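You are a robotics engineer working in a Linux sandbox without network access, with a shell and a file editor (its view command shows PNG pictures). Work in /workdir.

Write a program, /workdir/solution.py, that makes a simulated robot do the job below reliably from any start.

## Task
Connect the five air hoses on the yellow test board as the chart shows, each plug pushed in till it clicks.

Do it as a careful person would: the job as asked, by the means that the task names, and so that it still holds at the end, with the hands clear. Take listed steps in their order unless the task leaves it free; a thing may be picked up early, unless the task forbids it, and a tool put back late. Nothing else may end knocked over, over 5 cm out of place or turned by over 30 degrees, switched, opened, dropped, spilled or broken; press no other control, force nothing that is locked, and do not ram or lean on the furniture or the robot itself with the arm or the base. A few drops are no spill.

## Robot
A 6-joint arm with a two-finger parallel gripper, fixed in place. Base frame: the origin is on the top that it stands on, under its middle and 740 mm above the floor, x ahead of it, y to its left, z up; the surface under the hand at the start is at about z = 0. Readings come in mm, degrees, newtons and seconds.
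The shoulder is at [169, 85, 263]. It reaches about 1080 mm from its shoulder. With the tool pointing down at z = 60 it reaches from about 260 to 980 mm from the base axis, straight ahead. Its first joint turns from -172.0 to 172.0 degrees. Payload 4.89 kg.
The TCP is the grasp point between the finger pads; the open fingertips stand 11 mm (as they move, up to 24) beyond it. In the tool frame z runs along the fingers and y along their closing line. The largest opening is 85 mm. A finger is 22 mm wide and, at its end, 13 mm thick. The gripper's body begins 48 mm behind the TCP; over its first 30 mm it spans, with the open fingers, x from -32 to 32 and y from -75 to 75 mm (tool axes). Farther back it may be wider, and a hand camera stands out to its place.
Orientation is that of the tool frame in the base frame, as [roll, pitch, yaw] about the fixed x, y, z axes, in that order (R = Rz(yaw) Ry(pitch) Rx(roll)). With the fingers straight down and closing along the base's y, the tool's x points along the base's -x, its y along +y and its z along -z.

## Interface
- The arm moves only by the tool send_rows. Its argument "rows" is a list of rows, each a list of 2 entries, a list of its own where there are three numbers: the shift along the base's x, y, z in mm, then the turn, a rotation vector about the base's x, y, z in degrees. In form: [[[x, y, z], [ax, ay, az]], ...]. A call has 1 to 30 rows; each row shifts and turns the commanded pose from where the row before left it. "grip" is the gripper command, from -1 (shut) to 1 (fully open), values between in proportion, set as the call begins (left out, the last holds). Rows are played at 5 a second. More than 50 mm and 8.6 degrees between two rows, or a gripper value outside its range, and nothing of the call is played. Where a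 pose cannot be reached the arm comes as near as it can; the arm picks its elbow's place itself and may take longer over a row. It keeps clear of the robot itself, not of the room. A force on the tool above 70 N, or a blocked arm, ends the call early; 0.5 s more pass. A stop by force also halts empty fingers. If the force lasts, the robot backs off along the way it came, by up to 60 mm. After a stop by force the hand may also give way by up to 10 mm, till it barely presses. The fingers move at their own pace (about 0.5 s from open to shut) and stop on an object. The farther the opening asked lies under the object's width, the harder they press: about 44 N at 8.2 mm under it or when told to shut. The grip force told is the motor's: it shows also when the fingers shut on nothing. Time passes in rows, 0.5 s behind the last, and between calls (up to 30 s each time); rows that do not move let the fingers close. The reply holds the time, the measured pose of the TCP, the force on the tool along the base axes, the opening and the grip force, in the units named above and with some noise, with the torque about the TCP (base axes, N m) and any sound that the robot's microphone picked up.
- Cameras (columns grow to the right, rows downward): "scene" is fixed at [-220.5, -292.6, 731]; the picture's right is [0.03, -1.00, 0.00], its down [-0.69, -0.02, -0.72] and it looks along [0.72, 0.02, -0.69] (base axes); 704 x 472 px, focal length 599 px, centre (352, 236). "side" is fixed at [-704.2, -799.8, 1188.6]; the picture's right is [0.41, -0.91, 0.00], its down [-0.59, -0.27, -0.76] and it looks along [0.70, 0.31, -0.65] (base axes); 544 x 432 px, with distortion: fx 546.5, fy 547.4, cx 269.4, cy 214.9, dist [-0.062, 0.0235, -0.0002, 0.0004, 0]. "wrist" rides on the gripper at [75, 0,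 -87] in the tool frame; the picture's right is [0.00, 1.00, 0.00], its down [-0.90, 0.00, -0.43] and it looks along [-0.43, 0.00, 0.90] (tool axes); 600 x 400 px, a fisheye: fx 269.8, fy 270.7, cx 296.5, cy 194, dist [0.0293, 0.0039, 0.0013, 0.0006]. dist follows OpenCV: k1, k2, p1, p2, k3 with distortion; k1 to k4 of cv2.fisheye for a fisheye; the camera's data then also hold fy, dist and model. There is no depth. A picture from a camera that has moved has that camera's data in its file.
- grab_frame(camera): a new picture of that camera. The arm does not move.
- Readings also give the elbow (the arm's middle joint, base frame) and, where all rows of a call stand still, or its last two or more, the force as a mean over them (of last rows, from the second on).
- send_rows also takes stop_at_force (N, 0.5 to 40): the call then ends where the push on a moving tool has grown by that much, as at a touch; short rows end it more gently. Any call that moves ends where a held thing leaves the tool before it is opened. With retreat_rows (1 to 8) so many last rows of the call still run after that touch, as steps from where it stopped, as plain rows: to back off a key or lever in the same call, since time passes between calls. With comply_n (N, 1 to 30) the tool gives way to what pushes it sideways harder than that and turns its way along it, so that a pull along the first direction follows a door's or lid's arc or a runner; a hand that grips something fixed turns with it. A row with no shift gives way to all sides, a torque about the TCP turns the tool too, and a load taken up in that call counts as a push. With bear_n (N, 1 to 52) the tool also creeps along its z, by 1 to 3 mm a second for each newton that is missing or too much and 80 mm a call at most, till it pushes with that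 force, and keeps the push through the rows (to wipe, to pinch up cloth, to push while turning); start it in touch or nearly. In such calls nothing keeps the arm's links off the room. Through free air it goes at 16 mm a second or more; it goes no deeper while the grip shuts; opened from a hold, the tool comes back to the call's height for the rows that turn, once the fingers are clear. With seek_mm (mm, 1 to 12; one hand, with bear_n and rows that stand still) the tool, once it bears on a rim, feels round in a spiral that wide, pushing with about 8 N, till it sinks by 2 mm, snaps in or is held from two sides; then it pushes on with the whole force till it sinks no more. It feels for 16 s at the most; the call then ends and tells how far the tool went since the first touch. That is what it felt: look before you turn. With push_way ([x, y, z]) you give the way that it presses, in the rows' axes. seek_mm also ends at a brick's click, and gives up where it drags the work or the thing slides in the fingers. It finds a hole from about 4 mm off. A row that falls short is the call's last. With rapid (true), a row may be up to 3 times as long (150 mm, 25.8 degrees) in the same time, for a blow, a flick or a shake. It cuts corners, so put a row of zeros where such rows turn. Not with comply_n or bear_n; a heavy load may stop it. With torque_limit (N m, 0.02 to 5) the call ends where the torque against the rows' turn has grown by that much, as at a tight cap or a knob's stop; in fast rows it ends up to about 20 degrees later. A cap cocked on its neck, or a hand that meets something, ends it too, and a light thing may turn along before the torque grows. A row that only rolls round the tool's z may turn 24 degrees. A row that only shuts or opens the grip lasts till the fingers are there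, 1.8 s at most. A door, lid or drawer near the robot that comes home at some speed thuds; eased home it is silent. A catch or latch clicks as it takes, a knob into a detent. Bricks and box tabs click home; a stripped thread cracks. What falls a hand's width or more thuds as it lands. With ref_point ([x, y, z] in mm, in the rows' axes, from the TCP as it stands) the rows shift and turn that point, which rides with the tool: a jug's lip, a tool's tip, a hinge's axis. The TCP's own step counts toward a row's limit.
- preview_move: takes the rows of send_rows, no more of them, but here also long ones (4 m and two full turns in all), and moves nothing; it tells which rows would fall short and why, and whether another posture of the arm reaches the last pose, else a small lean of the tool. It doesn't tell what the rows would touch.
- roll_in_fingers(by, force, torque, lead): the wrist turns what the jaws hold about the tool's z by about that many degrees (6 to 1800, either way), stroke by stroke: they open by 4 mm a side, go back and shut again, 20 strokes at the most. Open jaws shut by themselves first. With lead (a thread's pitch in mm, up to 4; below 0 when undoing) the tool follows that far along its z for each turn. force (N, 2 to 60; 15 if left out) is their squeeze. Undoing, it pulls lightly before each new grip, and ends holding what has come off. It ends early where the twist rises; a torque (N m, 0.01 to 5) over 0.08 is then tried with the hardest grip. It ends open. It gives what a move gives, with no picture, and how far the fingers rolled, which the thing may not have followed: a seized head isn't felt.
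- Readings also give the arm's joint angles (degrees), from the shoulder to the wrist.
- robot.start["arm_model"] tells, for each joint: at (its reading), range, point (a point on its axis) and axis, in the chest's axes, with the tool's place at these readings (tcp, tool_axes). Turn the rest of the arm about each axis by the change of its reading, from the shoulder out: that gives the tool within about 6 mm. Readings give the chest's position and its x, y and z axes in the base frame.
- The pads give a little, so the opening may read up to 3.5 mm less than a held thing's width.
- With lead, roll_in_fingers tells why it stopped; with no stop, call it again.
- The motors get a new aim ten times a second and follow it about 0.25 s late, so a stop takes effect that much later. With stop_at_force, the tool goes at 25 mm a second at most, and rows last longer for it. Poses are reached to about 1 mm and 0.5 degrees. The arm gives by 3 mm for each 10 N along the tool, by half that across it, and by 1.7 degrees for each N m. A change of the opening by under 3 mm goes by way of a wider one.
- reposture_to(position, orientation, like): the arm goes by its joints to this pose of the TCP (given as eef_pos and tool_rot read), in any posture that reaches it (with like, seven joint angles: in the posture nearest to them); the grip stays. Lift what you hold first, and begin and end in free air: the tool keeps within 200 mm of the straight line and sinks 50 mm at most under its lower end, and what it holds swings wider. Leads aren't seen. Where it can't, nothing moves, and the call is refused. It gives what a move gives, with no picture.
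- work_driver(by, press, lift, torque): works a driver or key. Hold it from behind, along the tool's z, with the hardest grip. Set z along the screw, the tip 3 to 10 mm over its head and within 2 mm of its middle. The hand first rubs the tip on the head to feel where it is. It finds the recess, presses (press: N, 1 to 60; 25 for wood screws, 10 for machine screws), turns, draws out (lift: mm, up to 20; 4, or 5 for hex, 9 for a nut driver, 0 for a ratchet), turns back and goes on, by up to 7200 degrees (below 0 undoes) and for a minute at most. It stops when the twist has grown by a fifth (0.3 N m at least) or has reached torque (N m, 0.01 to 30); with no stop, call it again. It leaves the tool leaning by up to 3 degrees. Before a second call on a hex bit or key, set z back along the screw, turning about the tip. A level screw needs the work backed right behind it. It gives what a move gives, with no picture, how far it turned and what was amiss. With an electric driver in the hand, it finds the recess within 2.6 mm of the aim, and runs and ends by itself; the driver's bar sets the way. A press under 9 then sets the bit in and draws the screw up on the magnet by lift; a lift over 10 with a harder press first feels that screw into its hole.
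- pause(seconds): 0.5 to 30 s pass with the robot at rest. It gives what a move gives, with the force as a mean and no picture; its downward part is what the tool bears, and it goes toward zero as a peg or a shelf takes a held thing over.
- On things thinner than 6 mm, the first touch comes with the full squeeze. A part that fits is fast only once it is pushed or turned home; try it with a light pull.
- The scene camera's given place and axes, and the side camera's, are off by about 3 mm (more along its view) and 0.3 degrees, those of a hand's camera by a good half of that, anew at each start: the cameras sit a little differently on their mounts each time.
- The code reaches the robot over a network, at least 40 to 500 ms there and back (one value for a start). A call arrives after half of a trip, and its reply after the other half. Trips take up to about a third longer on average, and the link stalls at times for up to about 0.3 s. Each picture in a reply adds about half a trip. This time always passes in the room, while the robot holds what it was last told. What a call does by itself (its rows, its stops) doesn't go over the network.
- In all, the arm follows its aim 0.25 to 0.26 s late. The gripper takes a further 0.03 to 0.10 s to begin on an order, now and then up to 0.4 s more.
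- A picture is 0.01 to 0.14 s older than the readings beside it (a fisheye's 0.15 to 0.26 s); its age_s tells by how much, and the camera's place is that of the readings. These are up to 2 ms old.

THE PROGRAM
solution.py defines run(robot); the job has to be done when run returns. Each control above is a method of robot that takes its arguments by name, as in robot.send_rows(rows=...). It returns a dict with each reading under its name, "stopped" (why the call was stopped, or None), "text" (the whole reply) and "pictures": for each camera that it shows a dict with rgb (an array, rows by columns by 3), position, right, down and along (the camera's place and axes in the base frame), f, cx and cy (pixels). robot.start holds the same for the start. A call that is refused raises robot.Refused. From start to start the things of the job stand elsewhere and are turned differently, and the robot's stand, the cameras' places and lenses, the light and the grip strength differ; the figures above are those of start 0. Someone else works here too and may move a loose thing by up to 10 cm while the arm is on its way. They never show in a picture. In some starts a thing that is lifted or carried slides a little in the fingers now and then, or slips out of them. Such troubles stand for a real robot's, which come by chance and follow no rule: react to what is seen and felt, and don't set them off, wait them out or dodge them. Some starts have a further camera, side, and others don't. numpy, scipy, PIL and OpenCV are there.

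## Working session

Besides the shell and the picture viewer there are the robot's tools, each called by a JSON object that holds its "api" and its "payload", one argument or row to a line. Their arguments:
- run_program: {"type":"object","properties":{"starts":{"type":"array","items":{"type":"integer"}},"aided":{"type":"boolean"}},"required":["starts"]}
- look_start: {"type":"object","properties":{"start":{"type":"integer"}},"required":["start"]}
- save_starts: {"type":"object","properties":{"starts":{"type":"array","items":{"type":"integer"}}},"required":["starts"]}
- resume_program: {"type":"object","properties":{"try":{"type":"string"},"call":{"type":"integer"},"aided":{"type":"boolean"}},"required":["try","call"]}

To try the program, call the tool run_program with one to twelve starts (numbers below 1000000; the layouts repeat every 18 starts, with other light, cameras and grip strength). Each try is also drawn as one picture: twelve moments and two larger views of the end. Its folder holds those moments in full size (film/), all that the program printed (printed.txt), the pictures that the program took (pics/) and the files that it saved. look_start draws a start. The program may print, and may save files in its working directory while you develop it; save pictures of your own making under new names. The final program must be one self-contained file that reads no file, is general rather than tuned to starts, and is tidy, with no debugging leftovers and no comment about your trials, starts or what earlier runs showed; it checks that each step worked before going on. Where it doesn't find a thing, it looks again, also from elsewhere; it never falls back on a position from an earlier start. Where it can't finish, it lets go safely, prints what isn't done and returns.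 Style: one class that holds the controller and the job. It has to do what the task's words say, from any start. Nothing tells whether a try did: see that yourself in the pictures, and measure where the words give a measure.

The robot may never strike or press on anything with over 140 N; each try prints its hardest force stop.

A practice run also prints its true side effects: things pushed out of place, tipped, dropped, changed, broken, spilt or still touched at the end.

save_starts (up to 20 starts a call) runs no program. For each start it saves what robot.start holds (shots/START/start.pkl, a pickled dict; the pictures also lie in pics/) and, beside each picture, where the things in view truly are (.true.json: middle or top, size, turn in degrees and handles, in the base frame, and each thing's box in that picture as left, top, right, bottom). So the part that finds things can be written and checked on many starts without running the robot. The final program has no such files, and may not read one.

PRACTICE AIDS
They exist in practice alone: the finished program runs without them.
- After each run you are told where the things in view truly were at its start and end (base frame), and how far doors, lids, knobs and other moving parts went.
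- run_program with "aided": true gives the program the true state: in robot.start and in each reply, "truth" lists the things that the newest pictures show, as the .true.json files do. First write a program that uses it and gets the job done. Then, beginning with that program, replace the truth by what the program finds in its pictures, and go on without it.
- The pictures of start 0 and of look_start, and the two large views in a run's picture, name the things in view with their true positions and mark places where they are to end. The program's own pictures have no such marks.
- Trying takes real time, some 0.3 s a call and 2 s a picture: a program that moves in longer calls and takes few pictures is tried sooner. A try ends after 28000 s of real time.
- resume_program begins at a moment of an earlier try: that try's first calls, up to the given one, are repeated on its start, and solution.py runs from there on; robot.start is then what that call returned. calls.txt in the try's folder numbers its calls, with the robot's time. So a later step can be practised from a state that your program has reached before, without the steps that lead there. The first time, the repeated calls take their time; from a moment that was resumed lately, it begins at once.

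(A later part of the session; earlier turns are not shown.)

```bash
cd /workdir/dev; cat p2_vision.py
```

```text
def pixel_rays(view, pixels):
    """Unit sight lines through pixels of the fisheye."""
    xy = (np.asarray(pixels, float) - view.centre) / view.focal
    radius = np.maximum(np.linalg.norm(xy, axis=-1, keepdims=True), 1e-9)
    angle, k = radius, view.dist
    for _ in range(4):
        s = angle * angle
        angle = radius / (1 + s * (k[0] + s * (k[1] + s * (k[2] + s * k[3]))))
    return np.concatenate([xy / radius * np.sin(angle), np.cos(angle)], -1) @ view.axes


def board_pixels(view):
    """1 where the view shows the board, whose yellow is that of the yellow hose."""
    if "board" not in view.colours:
        rays = pixel_rays(view, np.indices(view.free.shape)[::-1].transpose(1, 2, 0))
        places = view.position + rays * ((view.position[2] - 5) / np.maximum(-rays[..., 2:], 1e-3))
        view.colours["board"] = (box_distance(places, BOARD_PARTS[0]) < 3).astype(np.float32)
    return view.colours["board"]


def small_holes(mask, area):
    """1 in the holes of a mask that have fewer pixels than this."""
    _, labels, stats, _ = cv2.connectedComponentsWithStats((~mask).astype(np.uint8), connectivity=4)
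    return (stats[labels, cv2.CC_STAT_AREA] < area) & ~mask


def colour_map(view, colour):
    """For each pixel, from 0 to 1, how clearly it has a hose's colour.

    Glare turns all warm colours pale yellow, so off the board it is given to the one that borders on it.
    """
    if colour not in view.colours:
        maps = {name: hue_map(view, hues, 0.17, 0.35) for name, hues in HUES.items()}
        red, green, blue = cv2.split(view.rgb)
        glare = ramp(red, 0.93, 0.98) * ramp(green, 0.8, 0.9)
        votes = {name: sum(cv2.GaussianBlur(maps[name] * (1 - glare), (0, 0), blur) for blur in (1.5, 5))
                 for name in ("red", "orange", "yellow")}
        most = np.maximum.reduce(list(votes.values()))
        for name, vote in votes.items():
            tint = ramp(red - blue, 0.06, 0.16) * (vote == most)
            maps[name] += glare * (1 - board_pixels(view)) * ramp(most, 0.003, 0.01) * (tint - maps[name])
        for name, shown in maps.items():
            shown[small_holes(shown > 0.9, 600) & (view.rgb.max(2) > 0.96)] = 1
        view.colours.update(maps)
    return view.colours[colour]


def telling_pixels(view, colour):
    """1 where a hose of this colour would stand out if it were there."""
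    return view.free * (1 - board_pixels(view)) if colour == "yellow" else view.free


def presence(views, colour, points):
    """For each point, from 0 to 1, how surely a hose of this colour is there: all views must agree."""
    least, seen = np.ones(points.shape[:-1]), np.zeros(points.shape[:-1], bool)
    for view in views:
        telling = sample(view, telling_pixels(view, colour), points) > 0.9
        least = np.where(telling, np.minimum(least, sample(view, colour_map(view, colour), points)), least)
        seen |= telling
    return least * seen


def touched_volume(views, colour, centre, points):
    """For each set of points near a place: how many lie in, or just over, a hose of this colour."""
    step, low = 2.0, np.r_[centre[:2] - 44, max(centre[2] - 20, 3)]
    shape = np.array([45, 45, 20])
    taken = presence(views, colour, low + step * np.indices(shape).transpose(1, 2, 3, 0)) > 0.5
    cells = np.clip(np.round((points - 2 * UP - low) / step).astype(int), 0, shape - 1)
    return taken[cells[..., 0], cells[..., 1], cells[..., 2]].sum(-1)


def find_table_edge(views):
    """The y at which the table's colour ends in front of the board."""
    grid = level_grid((-200, 200), (-420, -120), 0, 3)
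    colours = median_filter(np.concatenate([sample(view, view.rgb, grid) for view in views], 1), (11, 1, 1))
    seen = np.concatenate([sample(view, view.free, grid) > 0.99 for view in views], 1)
    jumps = np.minimum(np.linalg.norm(colours[2:] - colours[:-2], axis=-1), 0.25) * seen[2:] * seen[:-2]
    return float(grid[1 + jumps.sum(1).argmax(), 0, 1])


def body_rays(view, colour):
    """Sight lines to the patches of a colour that are as thick and as short as a plug's body."""
    mask = colour_map(view, colour) * telling_pixels(view, colour) > 0.5
    depth = cv2.distanceTransform((mask | small_holes(mask, 120)).astype(np.uint8), cv2.DIST_L2, cv2.DIST_MASK_PRECISE)
    peaks = np.argwhere((depth == cv2.dilate(depth, np.ones((7, 7)))) & (depth > 1.9))
    scales = (view.position[2] - 15) / np.maximum(-pixel_rays(view, peaks[:, ::-1])[:, 2], 0.05) / view.focal[0]
    margin, middles = 60, set()
    padded = np.pad(depth, margin)
    for (row, column), scale in zip(peaks, scales):
        patch = padded[row:row + 2 * margin + 1, column:column + 2 * margin + 1]
        if 5.0 < depth[row, column] * scale < 13:
            labels = cv2.connectedComponents((patch > 0.75 * depth[row, column]).astype(np.uint8))[1]
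            core = labels == labels[margin, margin]
            pixels = np.argwhere(core)[:, ::-1] + (column - margin, row - margin)
            if patch[core].max() == depth[row, column] and np.ptp(pixels, axis=0).max() * scale < 22:
                middles.add(tuple(pixels.mean(0)))
    return [pixel_rays(view, middle) for middle in sorted(middles)]


def body_shift(view, colour, centre, axis):
    """How far a plug lies along its axis from where it is thought to be, and how well it shows (up to 1)."""
    step = 0.25
    sight = sight_line(view, centre)
    across = unit(np.cross(sight, axis))
    face = centre + BODY_HALF[1] * np.cross(across, axis)
    points = face + np.arange(-29, 29.1, step)[:, None, None] * axis + np.array([-1.5, 0, 1.5])[:, None] * across
    profile = 2 * sample(view, colour_map(view, colour), points).mean(1) - 1
    pattern = np.where(np.abs(np.arange(-16, 16.1, step)) < BODY_HALF[0] + 0.4, 1.0, -1.0)
    scores = np.correlate(profile, pattern) / len(pattern)
    shifts = np.arange(-13, 13.1, step)
    return shifts[scores > scores.max() - 0.02].mean() + 1.5 * np.tan(np.arcsin(sight @ axis)), scores.max()


def collar_rise(view, colour, mouth):
    """How far the plug in a socket stands above its seat, by its bare collar, and how well that shows (up to 1)."""
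    step = 0.2
    front = unit((view.position - mouth) * (1, 1, 0))
    heights, sides = np.arange(-13, 23.1, step)[:, None, None], np.arange(-5, 5.1, step)[:, None]
    points = mouth + 4 * front + (COLLAR + heights) * UP + sides * np.cross(UP, front)
    image = 2 * sample(view, colour_map(view, colour), points) - 1
    pattern = np.outer(np.where(np.abs(np.arange(-9, 9.1, step)) < 4, -1, 1), np.ones(15)).astype(np.float32)
    scores = cv2.matchTemplate(image, pattern, cv2.TM_CCORR) / pattern.size
    rows = np.nonzero(scores > scores.max() - 0.06)[0]
    return step * rows.mean() - 4, scores.max()


def plug_axes(azimuth, dip, roll):
    """A plug's axes as columns: toward its tip, then across its flats."""
    return Rotation.from_euler("ZYX", [azimuth, dip, roll], degrees=True).as_matrix()


def ray_gap(rays, offset, axes, half):
    """How far sight lines pass outside a box whose middle lies at this offset from the eye."""
    normals = unit(np.cross((rays @ axes)[:, None], np.eye(3)))
    return (np.abs(normals @ (offset @ axes)) - np.abs(normals) @ half).max(1)


def plug_gaps(view, rays, v):
    """For a plug's middle and angles: how far sight lines pass its body, its stub of hose and its metal parts."""
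    axes = plug_axes(*v[3:6])

    def rod(start, end, radius):
        offset = v[:3] + axes[:, 0] * (start + end) / 2 - view.position
        return ray_gap(rays, offset, axes, np.array([(end - start) / 2 - radius, 0, 0])) - radius

    return (ray_gap(rays, v[:3] - view.position, axes, BODY_HALF - 2) - 2, rod(TAIL - 22, TAIL, HOSE_RADIUS),
            rod(TAIL, TIP, 4.0))


def plug_pixels(view, colour, v):
    """The pixels round a plug that tell of its outline: their sight lines, their colour and their size."""
    scale = np.linalg.norm(v[:3] - view.position) / view.focal[0]
    reach = np.arange(-int(36 / scale), int(36 / scale) + 1, max(1, int(0.7 / scale)))
    pixels = np.round(project(view, v[:3])).astype(int) + np.stack(np.meshgrid(reach, reach), -1).reshape(-1, 2)
    pixels = pixels[((pixels >= 0) & (pixels < view.free.shape[::-1])).all(1)]
    at = (pixels[:, 1], pixels[:, 0])
    rays = pixel_rays(view, pixels)
    body, stub, metal = plug_gaps(view, rays, v)
    hidden = sum(colour_map(view, other)[at] for other in HUES if other not in (colour, "yellow")) > 0.3
    from_middle = np.linalg.norm(np.cross(rays, v[:3] - view.position), axis=1)
    stub_end = np.linalg.norm(np.cross(sight_line(view, v[:3]), plug_axes(*v[3:6])[:, 0])) * (12 - TAIL)
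    useful = (body < 5) | ((np.minimum(stub, metal) < 4) & (from_middle < stub_end))
    useful &= (telling_pixels(view, colour)[at] > 0.5) & ~hidden & ~((metal < 0.5) & (body < 1))
    return rays[useful], colour_map(view, colour)[at][useful], scale


def aim_plug(views, colour, centre):
    """The azimuth and dip in which a plug points, from where its hose shows."""
    angles = np.array(list(product(range(0, 360, 5), range(-24, 85, 6))), float)
    points = centre + heading(*angles.T)[:, None] * np.array([-23, -27, -31, -35, -15, 17])[:, None]
    weights = np.array([1, 1, 1, 0.5, -0.7, -0.7])
    score = sum(sample(view, cv2.blur(colour_map(view, colour), (3, 3)), points) @ weights for view in views)
    return angles[score.argmax()]


def fit_plug(views, colour, centre, angles=None):
    """Lay a plug's outline over its colour in several views."""
    views = [view for view in views if sample(view, view.free, centre) > 0.5]
    if len(views) < 2:
        return None
    v = np.r_[centre, np.r_[aim_plug(views, colour, centre), 0] if angles is None else angles, 0]
    for _ in range(3):
        patches = [plug_pixels(view, colour, v) for view in views]

        def misfits(change):
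            w = v + change
            gaps = [np.minimum(*plug_gaps(view, rays, w)[:2]) - w[6] for view, (rays, _, _) in zip(views, patches)]
            return [(1 - np.tanh(gap / (0.3 + 0.6 * scale))) / 2 - seen
                    for gap, (_, seen, scale) in zip(gaps, patches)]

        def residuals(change):
            return np.concatenate(misfits(change) + [(v + change)[5:] / (25, 0.5), change[:5] / 30])

        change = least_squares(residuals, np.zeros(7), x_scale=[1, 1, 1, 5, 5, 10, 0.5], max_nfev=8, ftol=1e-3).x
        errors = [np.sqrt(np.mean(error ** 2)) if len(error) > 20 else 1.0 for error in misfits(change)]
        v = v + change
    axis = heading(*v[3:5])
    behind = v[:3] + axis * np.arange(TAIL - 16, TAIL - 3, 2.0)[:, None]
    stub = np.mean([sample(view, colour_map(view, colour), behind) for view in views])
    sound = max(errors) < 0.3 and abs(v[6]) < 2 and stub > 0.4
    return SimpleNamespace(colour=colour, centre=v[:3], angles=v[3:6], axis=axis, sound=sound, bare=False, errors=errors, grow=v[6], stub=stub)


def find_plugs(views, colour):
    """The loose plugs of a colour that show in at least two views."""
    sightings = [(view, ray) for view in views for ray in body_rays(view, colour)]
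    places = []
    for (first, a), (second, b) in combinations(sightings, 2):
        if first is second or a @ b > 0.99:
            continue
        s, t = np.linalg.lstsq(np.stack([a, -b], 1), second.position - first.position, rcond=None)[0]
        near, far = first.position + s * a, second.position + t * b
        place = (near + far) / 2
        fixed = (any(np.hypot(*(place - mouth)[:2]) < 10 for mouth in SOCKETS.values())
                 or box_distance(place, BOARD_PARTS.transpose(1, 0, 2)).min() < 2)
        if np.linalg.norm(near - far) < 5 and 1 < place[2] < 75 and place[1] < 105 and not fixed:
            places.append((a @ b, place))
    plugs, tried = [], []
    for _, place in sorted(places, key=lambda entry: entry[0]):
        if all(np.linalg.norm(place - other) > 10 for other in tried):
            tried.append(place)
            plug = fit_plug(views, colour, place)
            if plug and plug.sound and all(np.linalg.norm(plug.centre - other.centre) > 10 for other in plugs):
                plugs.append(plug)
    return plugs


def trace_hose(views, plug, edge):
    """Points 5 mm apart along the hose of a plug: of many ways, the one that keeps best to its colour."""
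    ridges = [cv2.GaussianBlur(cv2.morphologyEx(colour_map(view, plug.colour), cv2.MORPH_TOPHAT, np.ones((13, 13))),
                               (0, 0), 1.2) for view in views]
    bends = spread((0, 4, -4, 9, -9, 16, -16), (0, 7, -7, 16, -16)).T
    paths, angles, scores = (plug.centre + TAIL * plug.axis)[None, None], (plug.angles[:2] * (1, -1))[None], np.zeros(1)
    for _ in range(int(HOSE_LENGTH / 5)):
        parents = np.repeat(np.arange(len(paths)), len(bends))
        angles = (angles[:, None] + bends).reshape(-1, 2)
        points = paths[parents, -1] + 5 * heading(angles[:, 0] + 180, angles[:, 1])
        sunk = (points[:, 2] < HOSE_RADIUS) & (points[:, 1] > edge)
        points[sunk, 2], angles[sunk, 1] = HOSE_RADIUS, 0
        seen = np.array([sample(view, view.free, points) for view in views])
        shown = np.array([sample(view, ridge, points) for view, ridge in zip(views, ridges)])
        scores = scores[parents] + ((shown * seen).sum(0) / (seen.sum(0) + 0.5)) ** 2
        scores -= np.tile((bends ** 2).sum(1) / 1500, len(paths)) + np.abs(points[:, 2]) / 600 + (angles[:, 1] / 100) ** 2
        order = np.argsort(-scores)
        cells = np.round(np.c_[points / (2, 2, 4), angles / (8, 20)])[order]
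        kept = order[np.sort(np.unique(cells, axis=0, return_index=True)[1])[:250]]
        paths = np.concatenate([paths[parents[kept]], points[kept, None]], 1)
        angles, scores = angles[kept], scores[kept]
    return paths[0], scores[0] / paths.shape[1]


def find_hose(views, colour, edge):
    """The plugs of a loose hose that show, each told where the other end lies, and the line of that hose."""
    traces = [(*trace_hose(views, plug, edge), plug) for plug in find_plugs(views, colour)]
    traces = sorted((trace for trace in traces if trace[1] > 0.08), key=lambda trace: -trace[1])[:2]
    plugs = [plug for _, _, plug in traces]
    for (line, _, plug), other in zip(traces, plugs[::-1]):
        plug.far_end = line[-1] if other is plug else other.centre
    return plugs, traces[0][0] if traces else None


def bare_stretches(colour, line):
    """Places near either end at which a hose itself may be pinched, told like plugs."""
    return [SimpleNamespace(colour=colour, centre=way[i] - 3 * UP, angles=(azimuth_of(axis), dip_of(axis)), bare=True,
                            far_end=way[-1])
            for way in (line, line[::-1]) for i in (5, 10, 15, 20) for axis in [way[i - 2] - way[i + 2]]]


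def drag_harm(line, place, far_end, edge):
    """How ill it is to draw a hose out from under this line, which slides along that hose toward its far end."""
    i = np.linalg.norm(line - place, axis=1).argmin()
    side = unit(np.cross(line[min(i + 4, len(line) - 1)] - line[max(i - 4, 0)], UP))
    shift = ((far_end - place) @ side) * side
    over_edge = np.clip(edge + 35 - line[:, 1].min() - shift[1], 0, max(-2 * shift[1], 0))
    onto_board = np.clip(line[:, 1].max() + shift[1] - BOARD_PARTS[0, 0, 1], 0, max(shift[1], 0))
    return 3 + np.linalg.norm(shift) / 5 + over_edge + onto_board / 2


def weakest_show(views, colour, stretch):
    """How well a hose shows, up to 1, at the spot of a stretch where it is most hidden."""
    side = unit(np.cross(stretch[-1] - stretch[0], UP))
    line = np.concatenate([np.linspace(start, end, 5) for start, end in zip(stretch, stretch[1:])])
    points = line[:, None] + np.arange(-1.5, 1.6, 0.5)[:, None] * side
    shows = [sample(view, colour_map(view, colour), points).max(1).min() for view in views
             if sample(view, view.free, line).min() > 0.9]
    return np.mean(shows) if shows else 0.0


def find_crossings(views, lines):
    """The places where one hose lies on another."""
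    crossings = []
    for (first, a), (second, b) in combinations(lines.items(), 2):
        gaps = cdist(a[:, :2], b[:, :2])
        count, labels = cv2.connectedComponents((gaps < 6).astype(np.uint8))
        for label in range(1, count):
            i, j = np.nonzero(labels == label)
            stretches = a[max(i.min() - 1, 0):i.max() + 2], b[max(j.min() - 1, 0):j.max() + 2]
            lead = weakest_show(views, first, stretches[0]) - weakest_show(views, second, stretches[1])
            if gaps[i, j].min() < 3.8:
                upper, lower = (first, second) if lead + (a[i, 2].mean() - b[j, 2].mean()) / 15 > 0 else (second, first)
                crossings.append(SimpleNamespace(upper=upper, lower=lower, place=a[i].mean(0), votes=(round(abs(float(lead)), 1), round(float((a[i, 2].mean() - b[j, 2].mean()) * np.sign(lead))))))
    return crossings
```

```bash
cd /workdir/dev; cat p3_ctrl.py; cat t_main.py
```

```text
class HoseJob:
    """Drives the arm and does the job."""

    def __init__(self, robot):
        self.robot = robot
        self.reading = robot.start
        self.origin, self.axes = np.zeros(3), np.eye(3)
        self.mount = np.zeros(6)
        self.balance = 1.0
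        self.board_found = self.calibrated = False
        self.table_edge = None
        self.opening = float(robot.start["opening"])
        self.heard = ""
        self.hold = None
        self.seated = {}
        self.bows = {}
        self.lines = {}
        self.landings = dict.fromkeys(PLAN, 270.0)
        self.refused = []
        self.shifted = []
        self.planned = {}
        self.botched = []
        self.pressed = []
        self.setbacks = 0
        self.tries = dict.fromkeys(PLAN, 0)
        self.unseen = dict.fromkeys(PLAN, 0)
        self.doubt = False
        self.read_arm(robot.start)

    # The arm's geometry

    def read_arm(self, start):
        model = start["arm_model"]
        point, axis = np.array(model["point"], float), np.array(model["axis"], float)
        point += start["chest position"]
        tcp = np.array(model["tcp"], float) + start["chest position"]

        def flat_length(v):
            return np.linalg.norm(v - (v @ axis[1]) * axis[1])

        self.arm = SimpleNamespace(
            pivot=point[0], side=(point[5] - point[0]) @ axis[1], upper=flat_length(point[3] - point[1]),
            fore=flat_length(point[4] - point[3]), wrist=abs((tcp - point[5]) @ axis[5]),
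            tool=abs((tcp - point[5]) @ axis[6]), ranges=np.delete(np.array(model["range"], float), 2, 0))

    def wrist_axes(self, positions, fingers):
        """For TCP places and finger directions in the base frame: the wrist's place and the arm's axes there."""
        wrist = positions - self.arm.tool * fingers
        out = wrist - self.arm.pivot
        radius = np.maximum(np.hypot(out[:, 0], out[:, 1]), self.arm.side + 1)
        swing = azimuth_of(out) - np.degrees(np.arcsin(self.arm.side / radius))
        left = heading(swing + 90)
        return wrist, swing, left, unit(np.cross(left, fingers))

    def posture(self, positions, rotations):
        """Joint angles (elbow up), how many degrees the nearest is from its end, and balls round the arm."""
        arm = self.arm
        positions, rotations = positions @ self.axes.T + self.origin, self.axes @ rotations
        x, z = rotations[:, :, 0], rotations[:, :, 2]
        wrist, swing, left, back = self.wrist_axes(positions, z)
        ahead = heading(swing)
        knuckle = wrist + arm.wrist * back
        out, high = ((knuckle - arm.pivot) * ahead).sum(1), knuckle[:, 2] - arm.pivot[2]
        bend = np.arccos(np.clip((out ** 2 + high ** 2 - arm.upper ** 2 - arm.fore ** 2)
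                                 / (2 * arm.upper * arm.fore), -1, 1))
        lean = np.arctan2(out, high) - np.arctan2(arm.fore * np.sin(bend), arm.upper + arm.fore * np.cos(bend))
        pitch = np.arctan2(back[:, 2], -(back * ahead).sum(1))
        joints = np.degrees(np.stack([
            np.radians(wrap(swing)), lean, bend, lean + bend - pitch, np.arccos(np.clip((z * left).sum(1), -1, 1)),
            np.arctan2((x * np.cross(z, back)).sum(1), (x * back).sum(1))], 1))
        spare = np.minimum(joints - arm.ranges[:, 0], arm.ranges[:, 1] - joints)
        spare[:, 1] = np.minimum(spare[:, 1], joints[:, 1] + 58)
        spare[:, 2] = np.minimum(joints[:, 2] - 14, 159.3 - joints[:, 2])
        spare[:, 4] = np.minimum(spare[:, 4], np.minimum(joints[:, 4], 180 - joints[:, 4]) - 18)
        elbow = arm.pivot + arm.upper * (np.sin(lean)[:, None] * ahead + np.cos(lean)[:, None] * UP)
        inner = knuckle - (arm.side - 7) * left
        balls = [knuckle + 40 * back, knuckle, (knuckle + wrist) / 2, (knuckle + inner) / 2, inner,
                 0.8 * inner + 0.2 * elbow, 0.6 * inner + 0.4 * elbow, 0.3 * inner + 0.7 * elbow]
        balls += [elbow + side * left for side in (7, 70, 120, 155)]
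        upper = [arm.pivot + 138 * left + part * (elbow - arm.pivot) for part in (0, 0.25, 0.5, 0.75)]
        return (joints, spare.min(1), (np.stack(balls, 1) - self.origin) @ self.axes,
                (np.stack(upper, 1) - self.origin) @ self.axes)

    # Clearance

    @contextmanager
    def ignoring(self, colour, socket=None):
        """Leave the bow of a hose, and the plug in a socket, out of the clearances for a while."""
        bows, seated = self.bows, self.seated
        self.bows = {other: bow for other, bow in bows.items() if other != colour}
        self.seated = {other: hose for other, hose in seated.items() if other != socket}
        try:
            yield
        finally:
            self.bows, self.seated = bows, seated

    def room_distance(self, points):
        """Distance of points from all that is fixed: table, board, seated plugs, chart, walls, the robot's foot."""
        base = points @ self.axes.T + self.origin
        column = np.hypot(base[..., 0] - self.arm.pivot[0], base[..., 1] - self.arm.pivot[1]) - 72
        distance = np.minimum(box_distance(base, ROBOT_PLATE), np.maximum(column, base[..., 2] - 340))
        mast = np.linalg.norm(base[..., :2] - ROBOT_MAST, axis=-1) - MAST_RADIUS
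        distance = np.minimum(distance, np.minimum(mast, points[..., 2]))
        if not self.board_found:
            return distance
        x, y, z = points[..., 0], points[..., 1], points[..., 2]
        chart = np.maximum((108 + 0.3 * z - y) * 0.95, z - 270)
        distance = np.minimum(distance, np.minimum(chart, np.minimum(390 - y, 590 - x)))
        low = z < 170
        near, nearest = points[low], distance[low]
        for part in BOARD_PARTS:
            nearest = np.minimum(nearest, box_distance(near, part))
        for name, mouth in SOCKETS.items():
            top = mouth[2] + (SEATED - TAIL if name in self.seated else 0)
            off = np.hypot(near[:, 0] - mouth[0], near[:, 1] - mouth[1]) - 8.5
            nearest = np.minimum(nearest, np.maximum(off, near[:, 2] - top))
        distance[low] = nearest
        return distance

    def clearances(self, positions, rotations, opening=PICK_OPENING, slack=0.0):
        """For many poses: joints, spare joint travel, room at the fingertips and the rest, depth into hose bows."""
        joints, spare, arm_balls, upper_arm = self.posture(positions, rotations)
        fingers = positions[:, None] + finger_points(opening) @ rotations.transpose(0, 2, 1)
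        hand = positions[:, None] + HAND_BALLS[:, :3] @ rotations.transpose(0, 2, 1)
        balls = np.concatenate([hand, arm_balls], 1)
        radii = np.concatenate([HAND_BALLS[:, 3], [48.0] * 8, [62.0] * 4])
        body = (self.room_distance(balls) - radii).min(1)
        own = np.linalg.norm(hand[:, :, None] - upper_arm[:, None], axis=-1) - HAND_BALLS[:, 3, None] - 66
        brush = np.zeros(len(positions))
        for colour, bow in self.bows.items():
            curtain, stray = hose_curtain(bow)
            margin = slack + stray + (10 if len(self.seated_ends(colour)) == 2 else 18)
            gap = cdist(balls.reshape(-1, 3), curtain).reshape(len(balls), -1, len(curtain)) - radii[:, None]
            tips = cdist(fingers[:, ::7].reshape(-1, 3), curtain).reshape(len(balls), -1, len(curtain))
            brush += (np.clip(margin - np.minimum(gap.min(1), tips.min(1)), 0, 50) ** 2).sum(1) / 120
        return SimpleNamespace(joints=joints, spare=spare, tips=self.room_distance(fingers).min(1),
                               body=np.minimum(body, own.min((1, 2))), brush=brush)

    def pose_costs(self, positions, rotations, tips=15.0, body=12.0, opening=PICK_OPENING, slack=0.0):
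        """A cost for each pose, infinite where the arm can't or mustn't go, and the joint angles."""
        room = self.clearances(np.asarray(positions), np.asarray(rotations), opening, slack)
        cost = room.brush + 0.5 * np.maximum(12 - room.spare, 0) + 0.3 * np.maximum(25 - room.body, 0)
        return np.where((room.spare > 3) & (room.tips >= tips) & (room.body >= body), cost, np.inf), room.joints

    # Moving

    @property
    def pose(self):
        rotation = Rotation.from_euler("xyz", self.reading["tool_rot"], degrees=True).as_matrix()
        return (np.array(self.reading["eef_pos"], float) - self.origin) @ self.axes, self.axes.T @ rotation

    def send(self, rows, **options):
        self.reading = self.robot.send_rows(rows=rows, **options)
        self.heard += " " + str(self.reading.get("heard") or "")
        return self.reading["stopped"]

    def rest(self, rows=1, **options):
        return self.send([[[0, 0, 0], [0, 0, 0]]] * rows, **options)

    def set_opening(self, opening):
        self.opening = opening
        self.rest(3, grip=opening / 42.5 - 1)

    def trace(self, poses, shift=30.0, swing=7.5):
        """Closely spaced poses along straight legs, rolling the wrist the way round that its range allows."""
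        positions, rotations = [poses[0][0][None]], [poses[0][1][None]]
        rolls = self.posture(np.array([p for p, _ in poses]), np.array([r for _, r in poses]))[0][:, 5]
        for (p0, r0), (p1, r1), roll0, roll1 in zip(poses, poses[1:], rolls, rolls[1:]):
            t = np.linspace(0, 1, 61)[:, None]
            places, z = p0 + t * (p1 - p0), unit(r0[:, 2] + t * (r1[:, 2] - r0[:, 2]))
            back = self.wrist_axes(places @ self.axes.T + self.origin, z @ self.axes.T)[3] @ self.axes
            roll = np.radians(roll0 + t * (roll1 - roll0))
            x = np.cos(roll) * back + np.sin(roll) * np.cross(z, back)
            frames = np.stack([x, np.cross(z, x), z], -1)
            turns = np.degrees(np.arccos(np.clip(((frames[1:] * frames[:-1]).sum((1, 2)) - 1) / 2, -1, 1)))
            effort = np.r_[0, np.cumsum(np.maximum(turns / swing, np.linalg.norm(p1 - p0) / 60 / shift) + 1e-9)]
            marks = np.interp(np.linspace(0, effort[-1], int(effort[-1]) + 2)[1:], effort, np.arange(61))
            low = np.minimum(marks.astype(int), 59)
            u, _, v = np.linalg.svd(frames[low] + (marks - low)[:, None, None] * (frames[low + 1] - frames[low]))
            positions.append(p0 + marks[:, None] / 60 * (p1 - p0))
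            rotations.append(u @ v)
        return np.concatenate(positions), np.concatenate(rotations)

    def path_cost(self, poses, margin):
        """Length plus brushing of a path; infinite if it comes closer to things than its own ends do."""
        positions, rotations = self.trace(poses, 20.0, 10.0)
        room = self.clearances(positions, rotations, self.opening, margin)
        for values, wanted in ((room.spare, 2.0), (room.tips, margin), (room.body, margin)):
            if values.min() < min(wanted, values[0], values[-1]) - 1:
                return np.inf
        return 0.3 * len(positions) + 0.5 * room.brush.sum()

    def follow(self, poses, shift=30.0, swing=7.5, settle=1, **options):
        """Go through these poses; gives the reason if the move was stopped."""
        positions, rotations = self.trace([self.pose] + list(poses), shift, swing)
        shifts = np.diff(positions, axis=0) @ self.axes.T
        turns = Rotation.from_matrix(rotations[1:] @ rotations[:-1].transpose(0, 2, 1)).as_rotvec(degrees=True)
        rows = [[s.tolist(), t.tolist()] for s, t in zip(shifts, turns @ self.axes.T)]
        rows += [[[0, 0, 0], [0, 0, 0]]] * settle
        for first in range(0, len(rows), 30):
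            stopped = self.send(rows[first:first + 30], **options)
            if stopped:
                return stopped
            if np.linalg.norm(self.pose[0] - positions[min(first + 30, len(shifts))]) > 12:
                return "the arm fell short"
        return None

    def move(self, poses, shift=30.0, swing=7.5, **options):
        stopped = self.follow(poses, shift, swing, **options)
        if stopped:
            raise RuntimeError(f"a move ended early ({stopped})")

    def ways(self, start, goal):
        """Ways between two poses, in groups: over the top, wide of the robot, and by the front of the board."""
        ways = [[goal]]
        for height, forward in product((150, 240, 310), (0, 140)):
            over = [(np.array([p[0], min(p[1], -forward) if forward else p[1], max(p[2], height)]), r)
                    for p, r in (start, goal)]
            ways += [[over[0], over[1], goal], [over[0], goal], [over[1], goal]]
        yield ways
        positions, rotations = self.trace([start, goal])
        middle = len(positions) // 2
        outward = unit((positions[middle] - (self.arm.pivot - self.origin) @ self.axes) * (1, 1, 0))
        yield [[(positions[middle] + out * outward + rise * UP, rotation), goal] for out in (90, 180, 270)
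               for rise in (0, 100) for rotation in (rotations[middle], start[1], goal[1])]
        yield [[(np.array([x, -150.0, height]), tool_axes(azimuth, 0)), goal]
               for x, height, azimuth in product((-60, 120), (220, 300), (110, 180, 250))]

    def route(self, start, goal, margin):
        """The cheapest way of the first group that has a clear one, or None."""
        for ways in self.ways(start, goal):
            costs = [self.path_cost([start] + way, margin) for way in ways]
            if min(costs) < np.inf:
                return ways[int(np.argmin(costs))]
        return None

    def travel(self, poses, costs=0.0):
        """Take the empty hand to the handiest of these poses."""
        if not len(poses):
            raise RuntimeError("no pose to go to")
        positions, rotations = np.array([p for p, _ in poses]), np.array([r for _, r in poses])
        total, joints = self.pose_costs(positions, rotations, slack=15.0)
        total = 2 * total + costs + np.abs(joints[:, 5] - self.reading["joint angles"][-1]) / 40
        for margin, index in product((15.0, 5.0), np.argsort(total)[:6]):
            way = total[index] < np.inf and self.route(self.pose, poses[index], margin)
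            if way:
                return self.move(way, 35.0, 8.0, settle=2)
        raise RuntimeError("no clear way for the arm")

    # Looking

    def placed(self, view):
        return placed_view(view, self.origin, self.axes, self.mount)

    def raw_look(self):
        reply = self.robot.grab_frame(camera="wrist")
        self.truth = reply.get("truth")
        self.heard += " " + str(reply.get("heard") or "")
        view = make_view(reply["pictures"]["wrist"], self.balance)
        view.raw = reply["pictures"]["wrist"]["rgb"]
        view.free = free_pixels(view, self.reading["opening"])
        return view

    def look(self):
        return self.placed(self.raw_look())

    @staticmethod
    def viewpoint(eye, target, azimuth):
        """The pose that puts the hand camera at the eye, with the target a little above the picture's middle."""
        sight = unit(np.asarray(target, float) - eye)
        y = unit(np.cross(sight, heading(azimuth)))
        z = turn(y, 14.0) @ sight
        rotation = np.stack([np.cross(y, z), y, z], -1)
        return eye - rotation @ (75.0, 0.0, -87.0), rotation

    def look_at(self, target, offsets, azimuths, costs=None):
        """Move the hand camera to one of these offsets from the target; earlier entries are preferred."""
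        costs = 4.0 * np.arange(len(offsets)) if costs is None else costs
        choices = list(product(enumerate(offsets), enumerate(azimuths)))
        target = np.asarray(target, float)
        self.travel([self.viewpoint(target + offset, target, azimuth) for (_, offset), (_, azimuth) in choices],
                    np.array([costs[i] + 2.0 * j for (i, _), (j, _) in choices]))

    def locate_board(self):
        """Find the board by its colour, then fix it, and the hand camera's mounting, by the sockets."""
        self.origin, self.axes, self.board_found, self.balance = np.zeros(3), np.eye(3), False, 1.0
        views = [make_view(picture) for name, picture in self.robot.start["pictures"].items() if name != "wrist"]
        position, rotation = self.pose
        self.opening = PICK_OPENING
        self.move([(np.r_[position[:2], max(position[2], 340.0)], rotation)], 25.0, grip=PICK_OPENING / 42.5 - 1)
        ruled_out = []
        for swing in (None, 0, 90, -90):
            if swing is not None:
                self.travel([(np.r_[position[:2], 400.0], tool_axes(azimuth_of(-position) + swing, 0))])
                views += [self.raw_look(), make_view(self.robot.grab_frame(camera="scene")["pictures"]["scene"])]
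            score, middle, yaw = find_yellow_board(views, ruled_out)
            if score < 0.15:
                continue
            inward = unit((self.arm.pivot - middle) * (1, 1, 0))
            self.look_at(middle + 50 * UP, [390 * UP + back * inward for back in (0, 70, 140, 220)],
                         (yaw - 90, yaw + 90))
            views.append(self.raw_look())
            score, origin, yaw = match_board(views[-1], middle, yaw)
            self.note("board", score, origin, yaw)
            if score > 0.35:
                self.origin, self.axes, self.board_found = origin, turn(UP, yaw), True
                table = sample(self.placed(views[-1]), views[-1].rgb, level_grid((-300, 300), (-200, -60), 0, 5))
                self.balance = 1 / np.median(table / (table.mean(-1, keepdims=True) + 1e-3), (0, 1))
                return self.calibrate()
            ruled_out.append(middle)
        raise RuntimeError("the yellow board was not found")

    def calibrate(self):
        views = []
        for target, offset, azimuths in (
                ((-190, 40, 52), (30, -40, 200), (270, 290, 250)), ((-10, 0, 52), (0, -120, 130), (270, 250, 290)),
                ((170, 40, 52), (-50, -40, 200), (250, 230, 210)), ((30, 0, 52), (-80, -20, 170), (180, 200, 160)),
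                ((-40, 0, 52), (0, -20, 200), (90, 110, 130))):
            try:
                self.look_at(target, [np.add(offset, (back, -20 * up, 40 * up))
                                      for up in (0, 1, 2) for back in (0, -60, 60)], azimuths)
                views.append(self.raw_look())
            except RuntimeError:
                continue
        origin, yaw, mount, misses = fit_sockets(views, self.origin, azimuth_of(self.axes[:, 0]))
        self.note("calibration", len(misses), np.median(misses), origin, yaw, mount)
        if (misses < 0.8).sum() < max(14, 0.75 * len(misses)):
            raise RuntimeError("too few of the board's sockets could be made out")
        self.origin, self.axes, self.mount, self.calibrated = origin, turn(UP, yaw), mount, True


def run(robot):
    HoseJob(robot).work()
```

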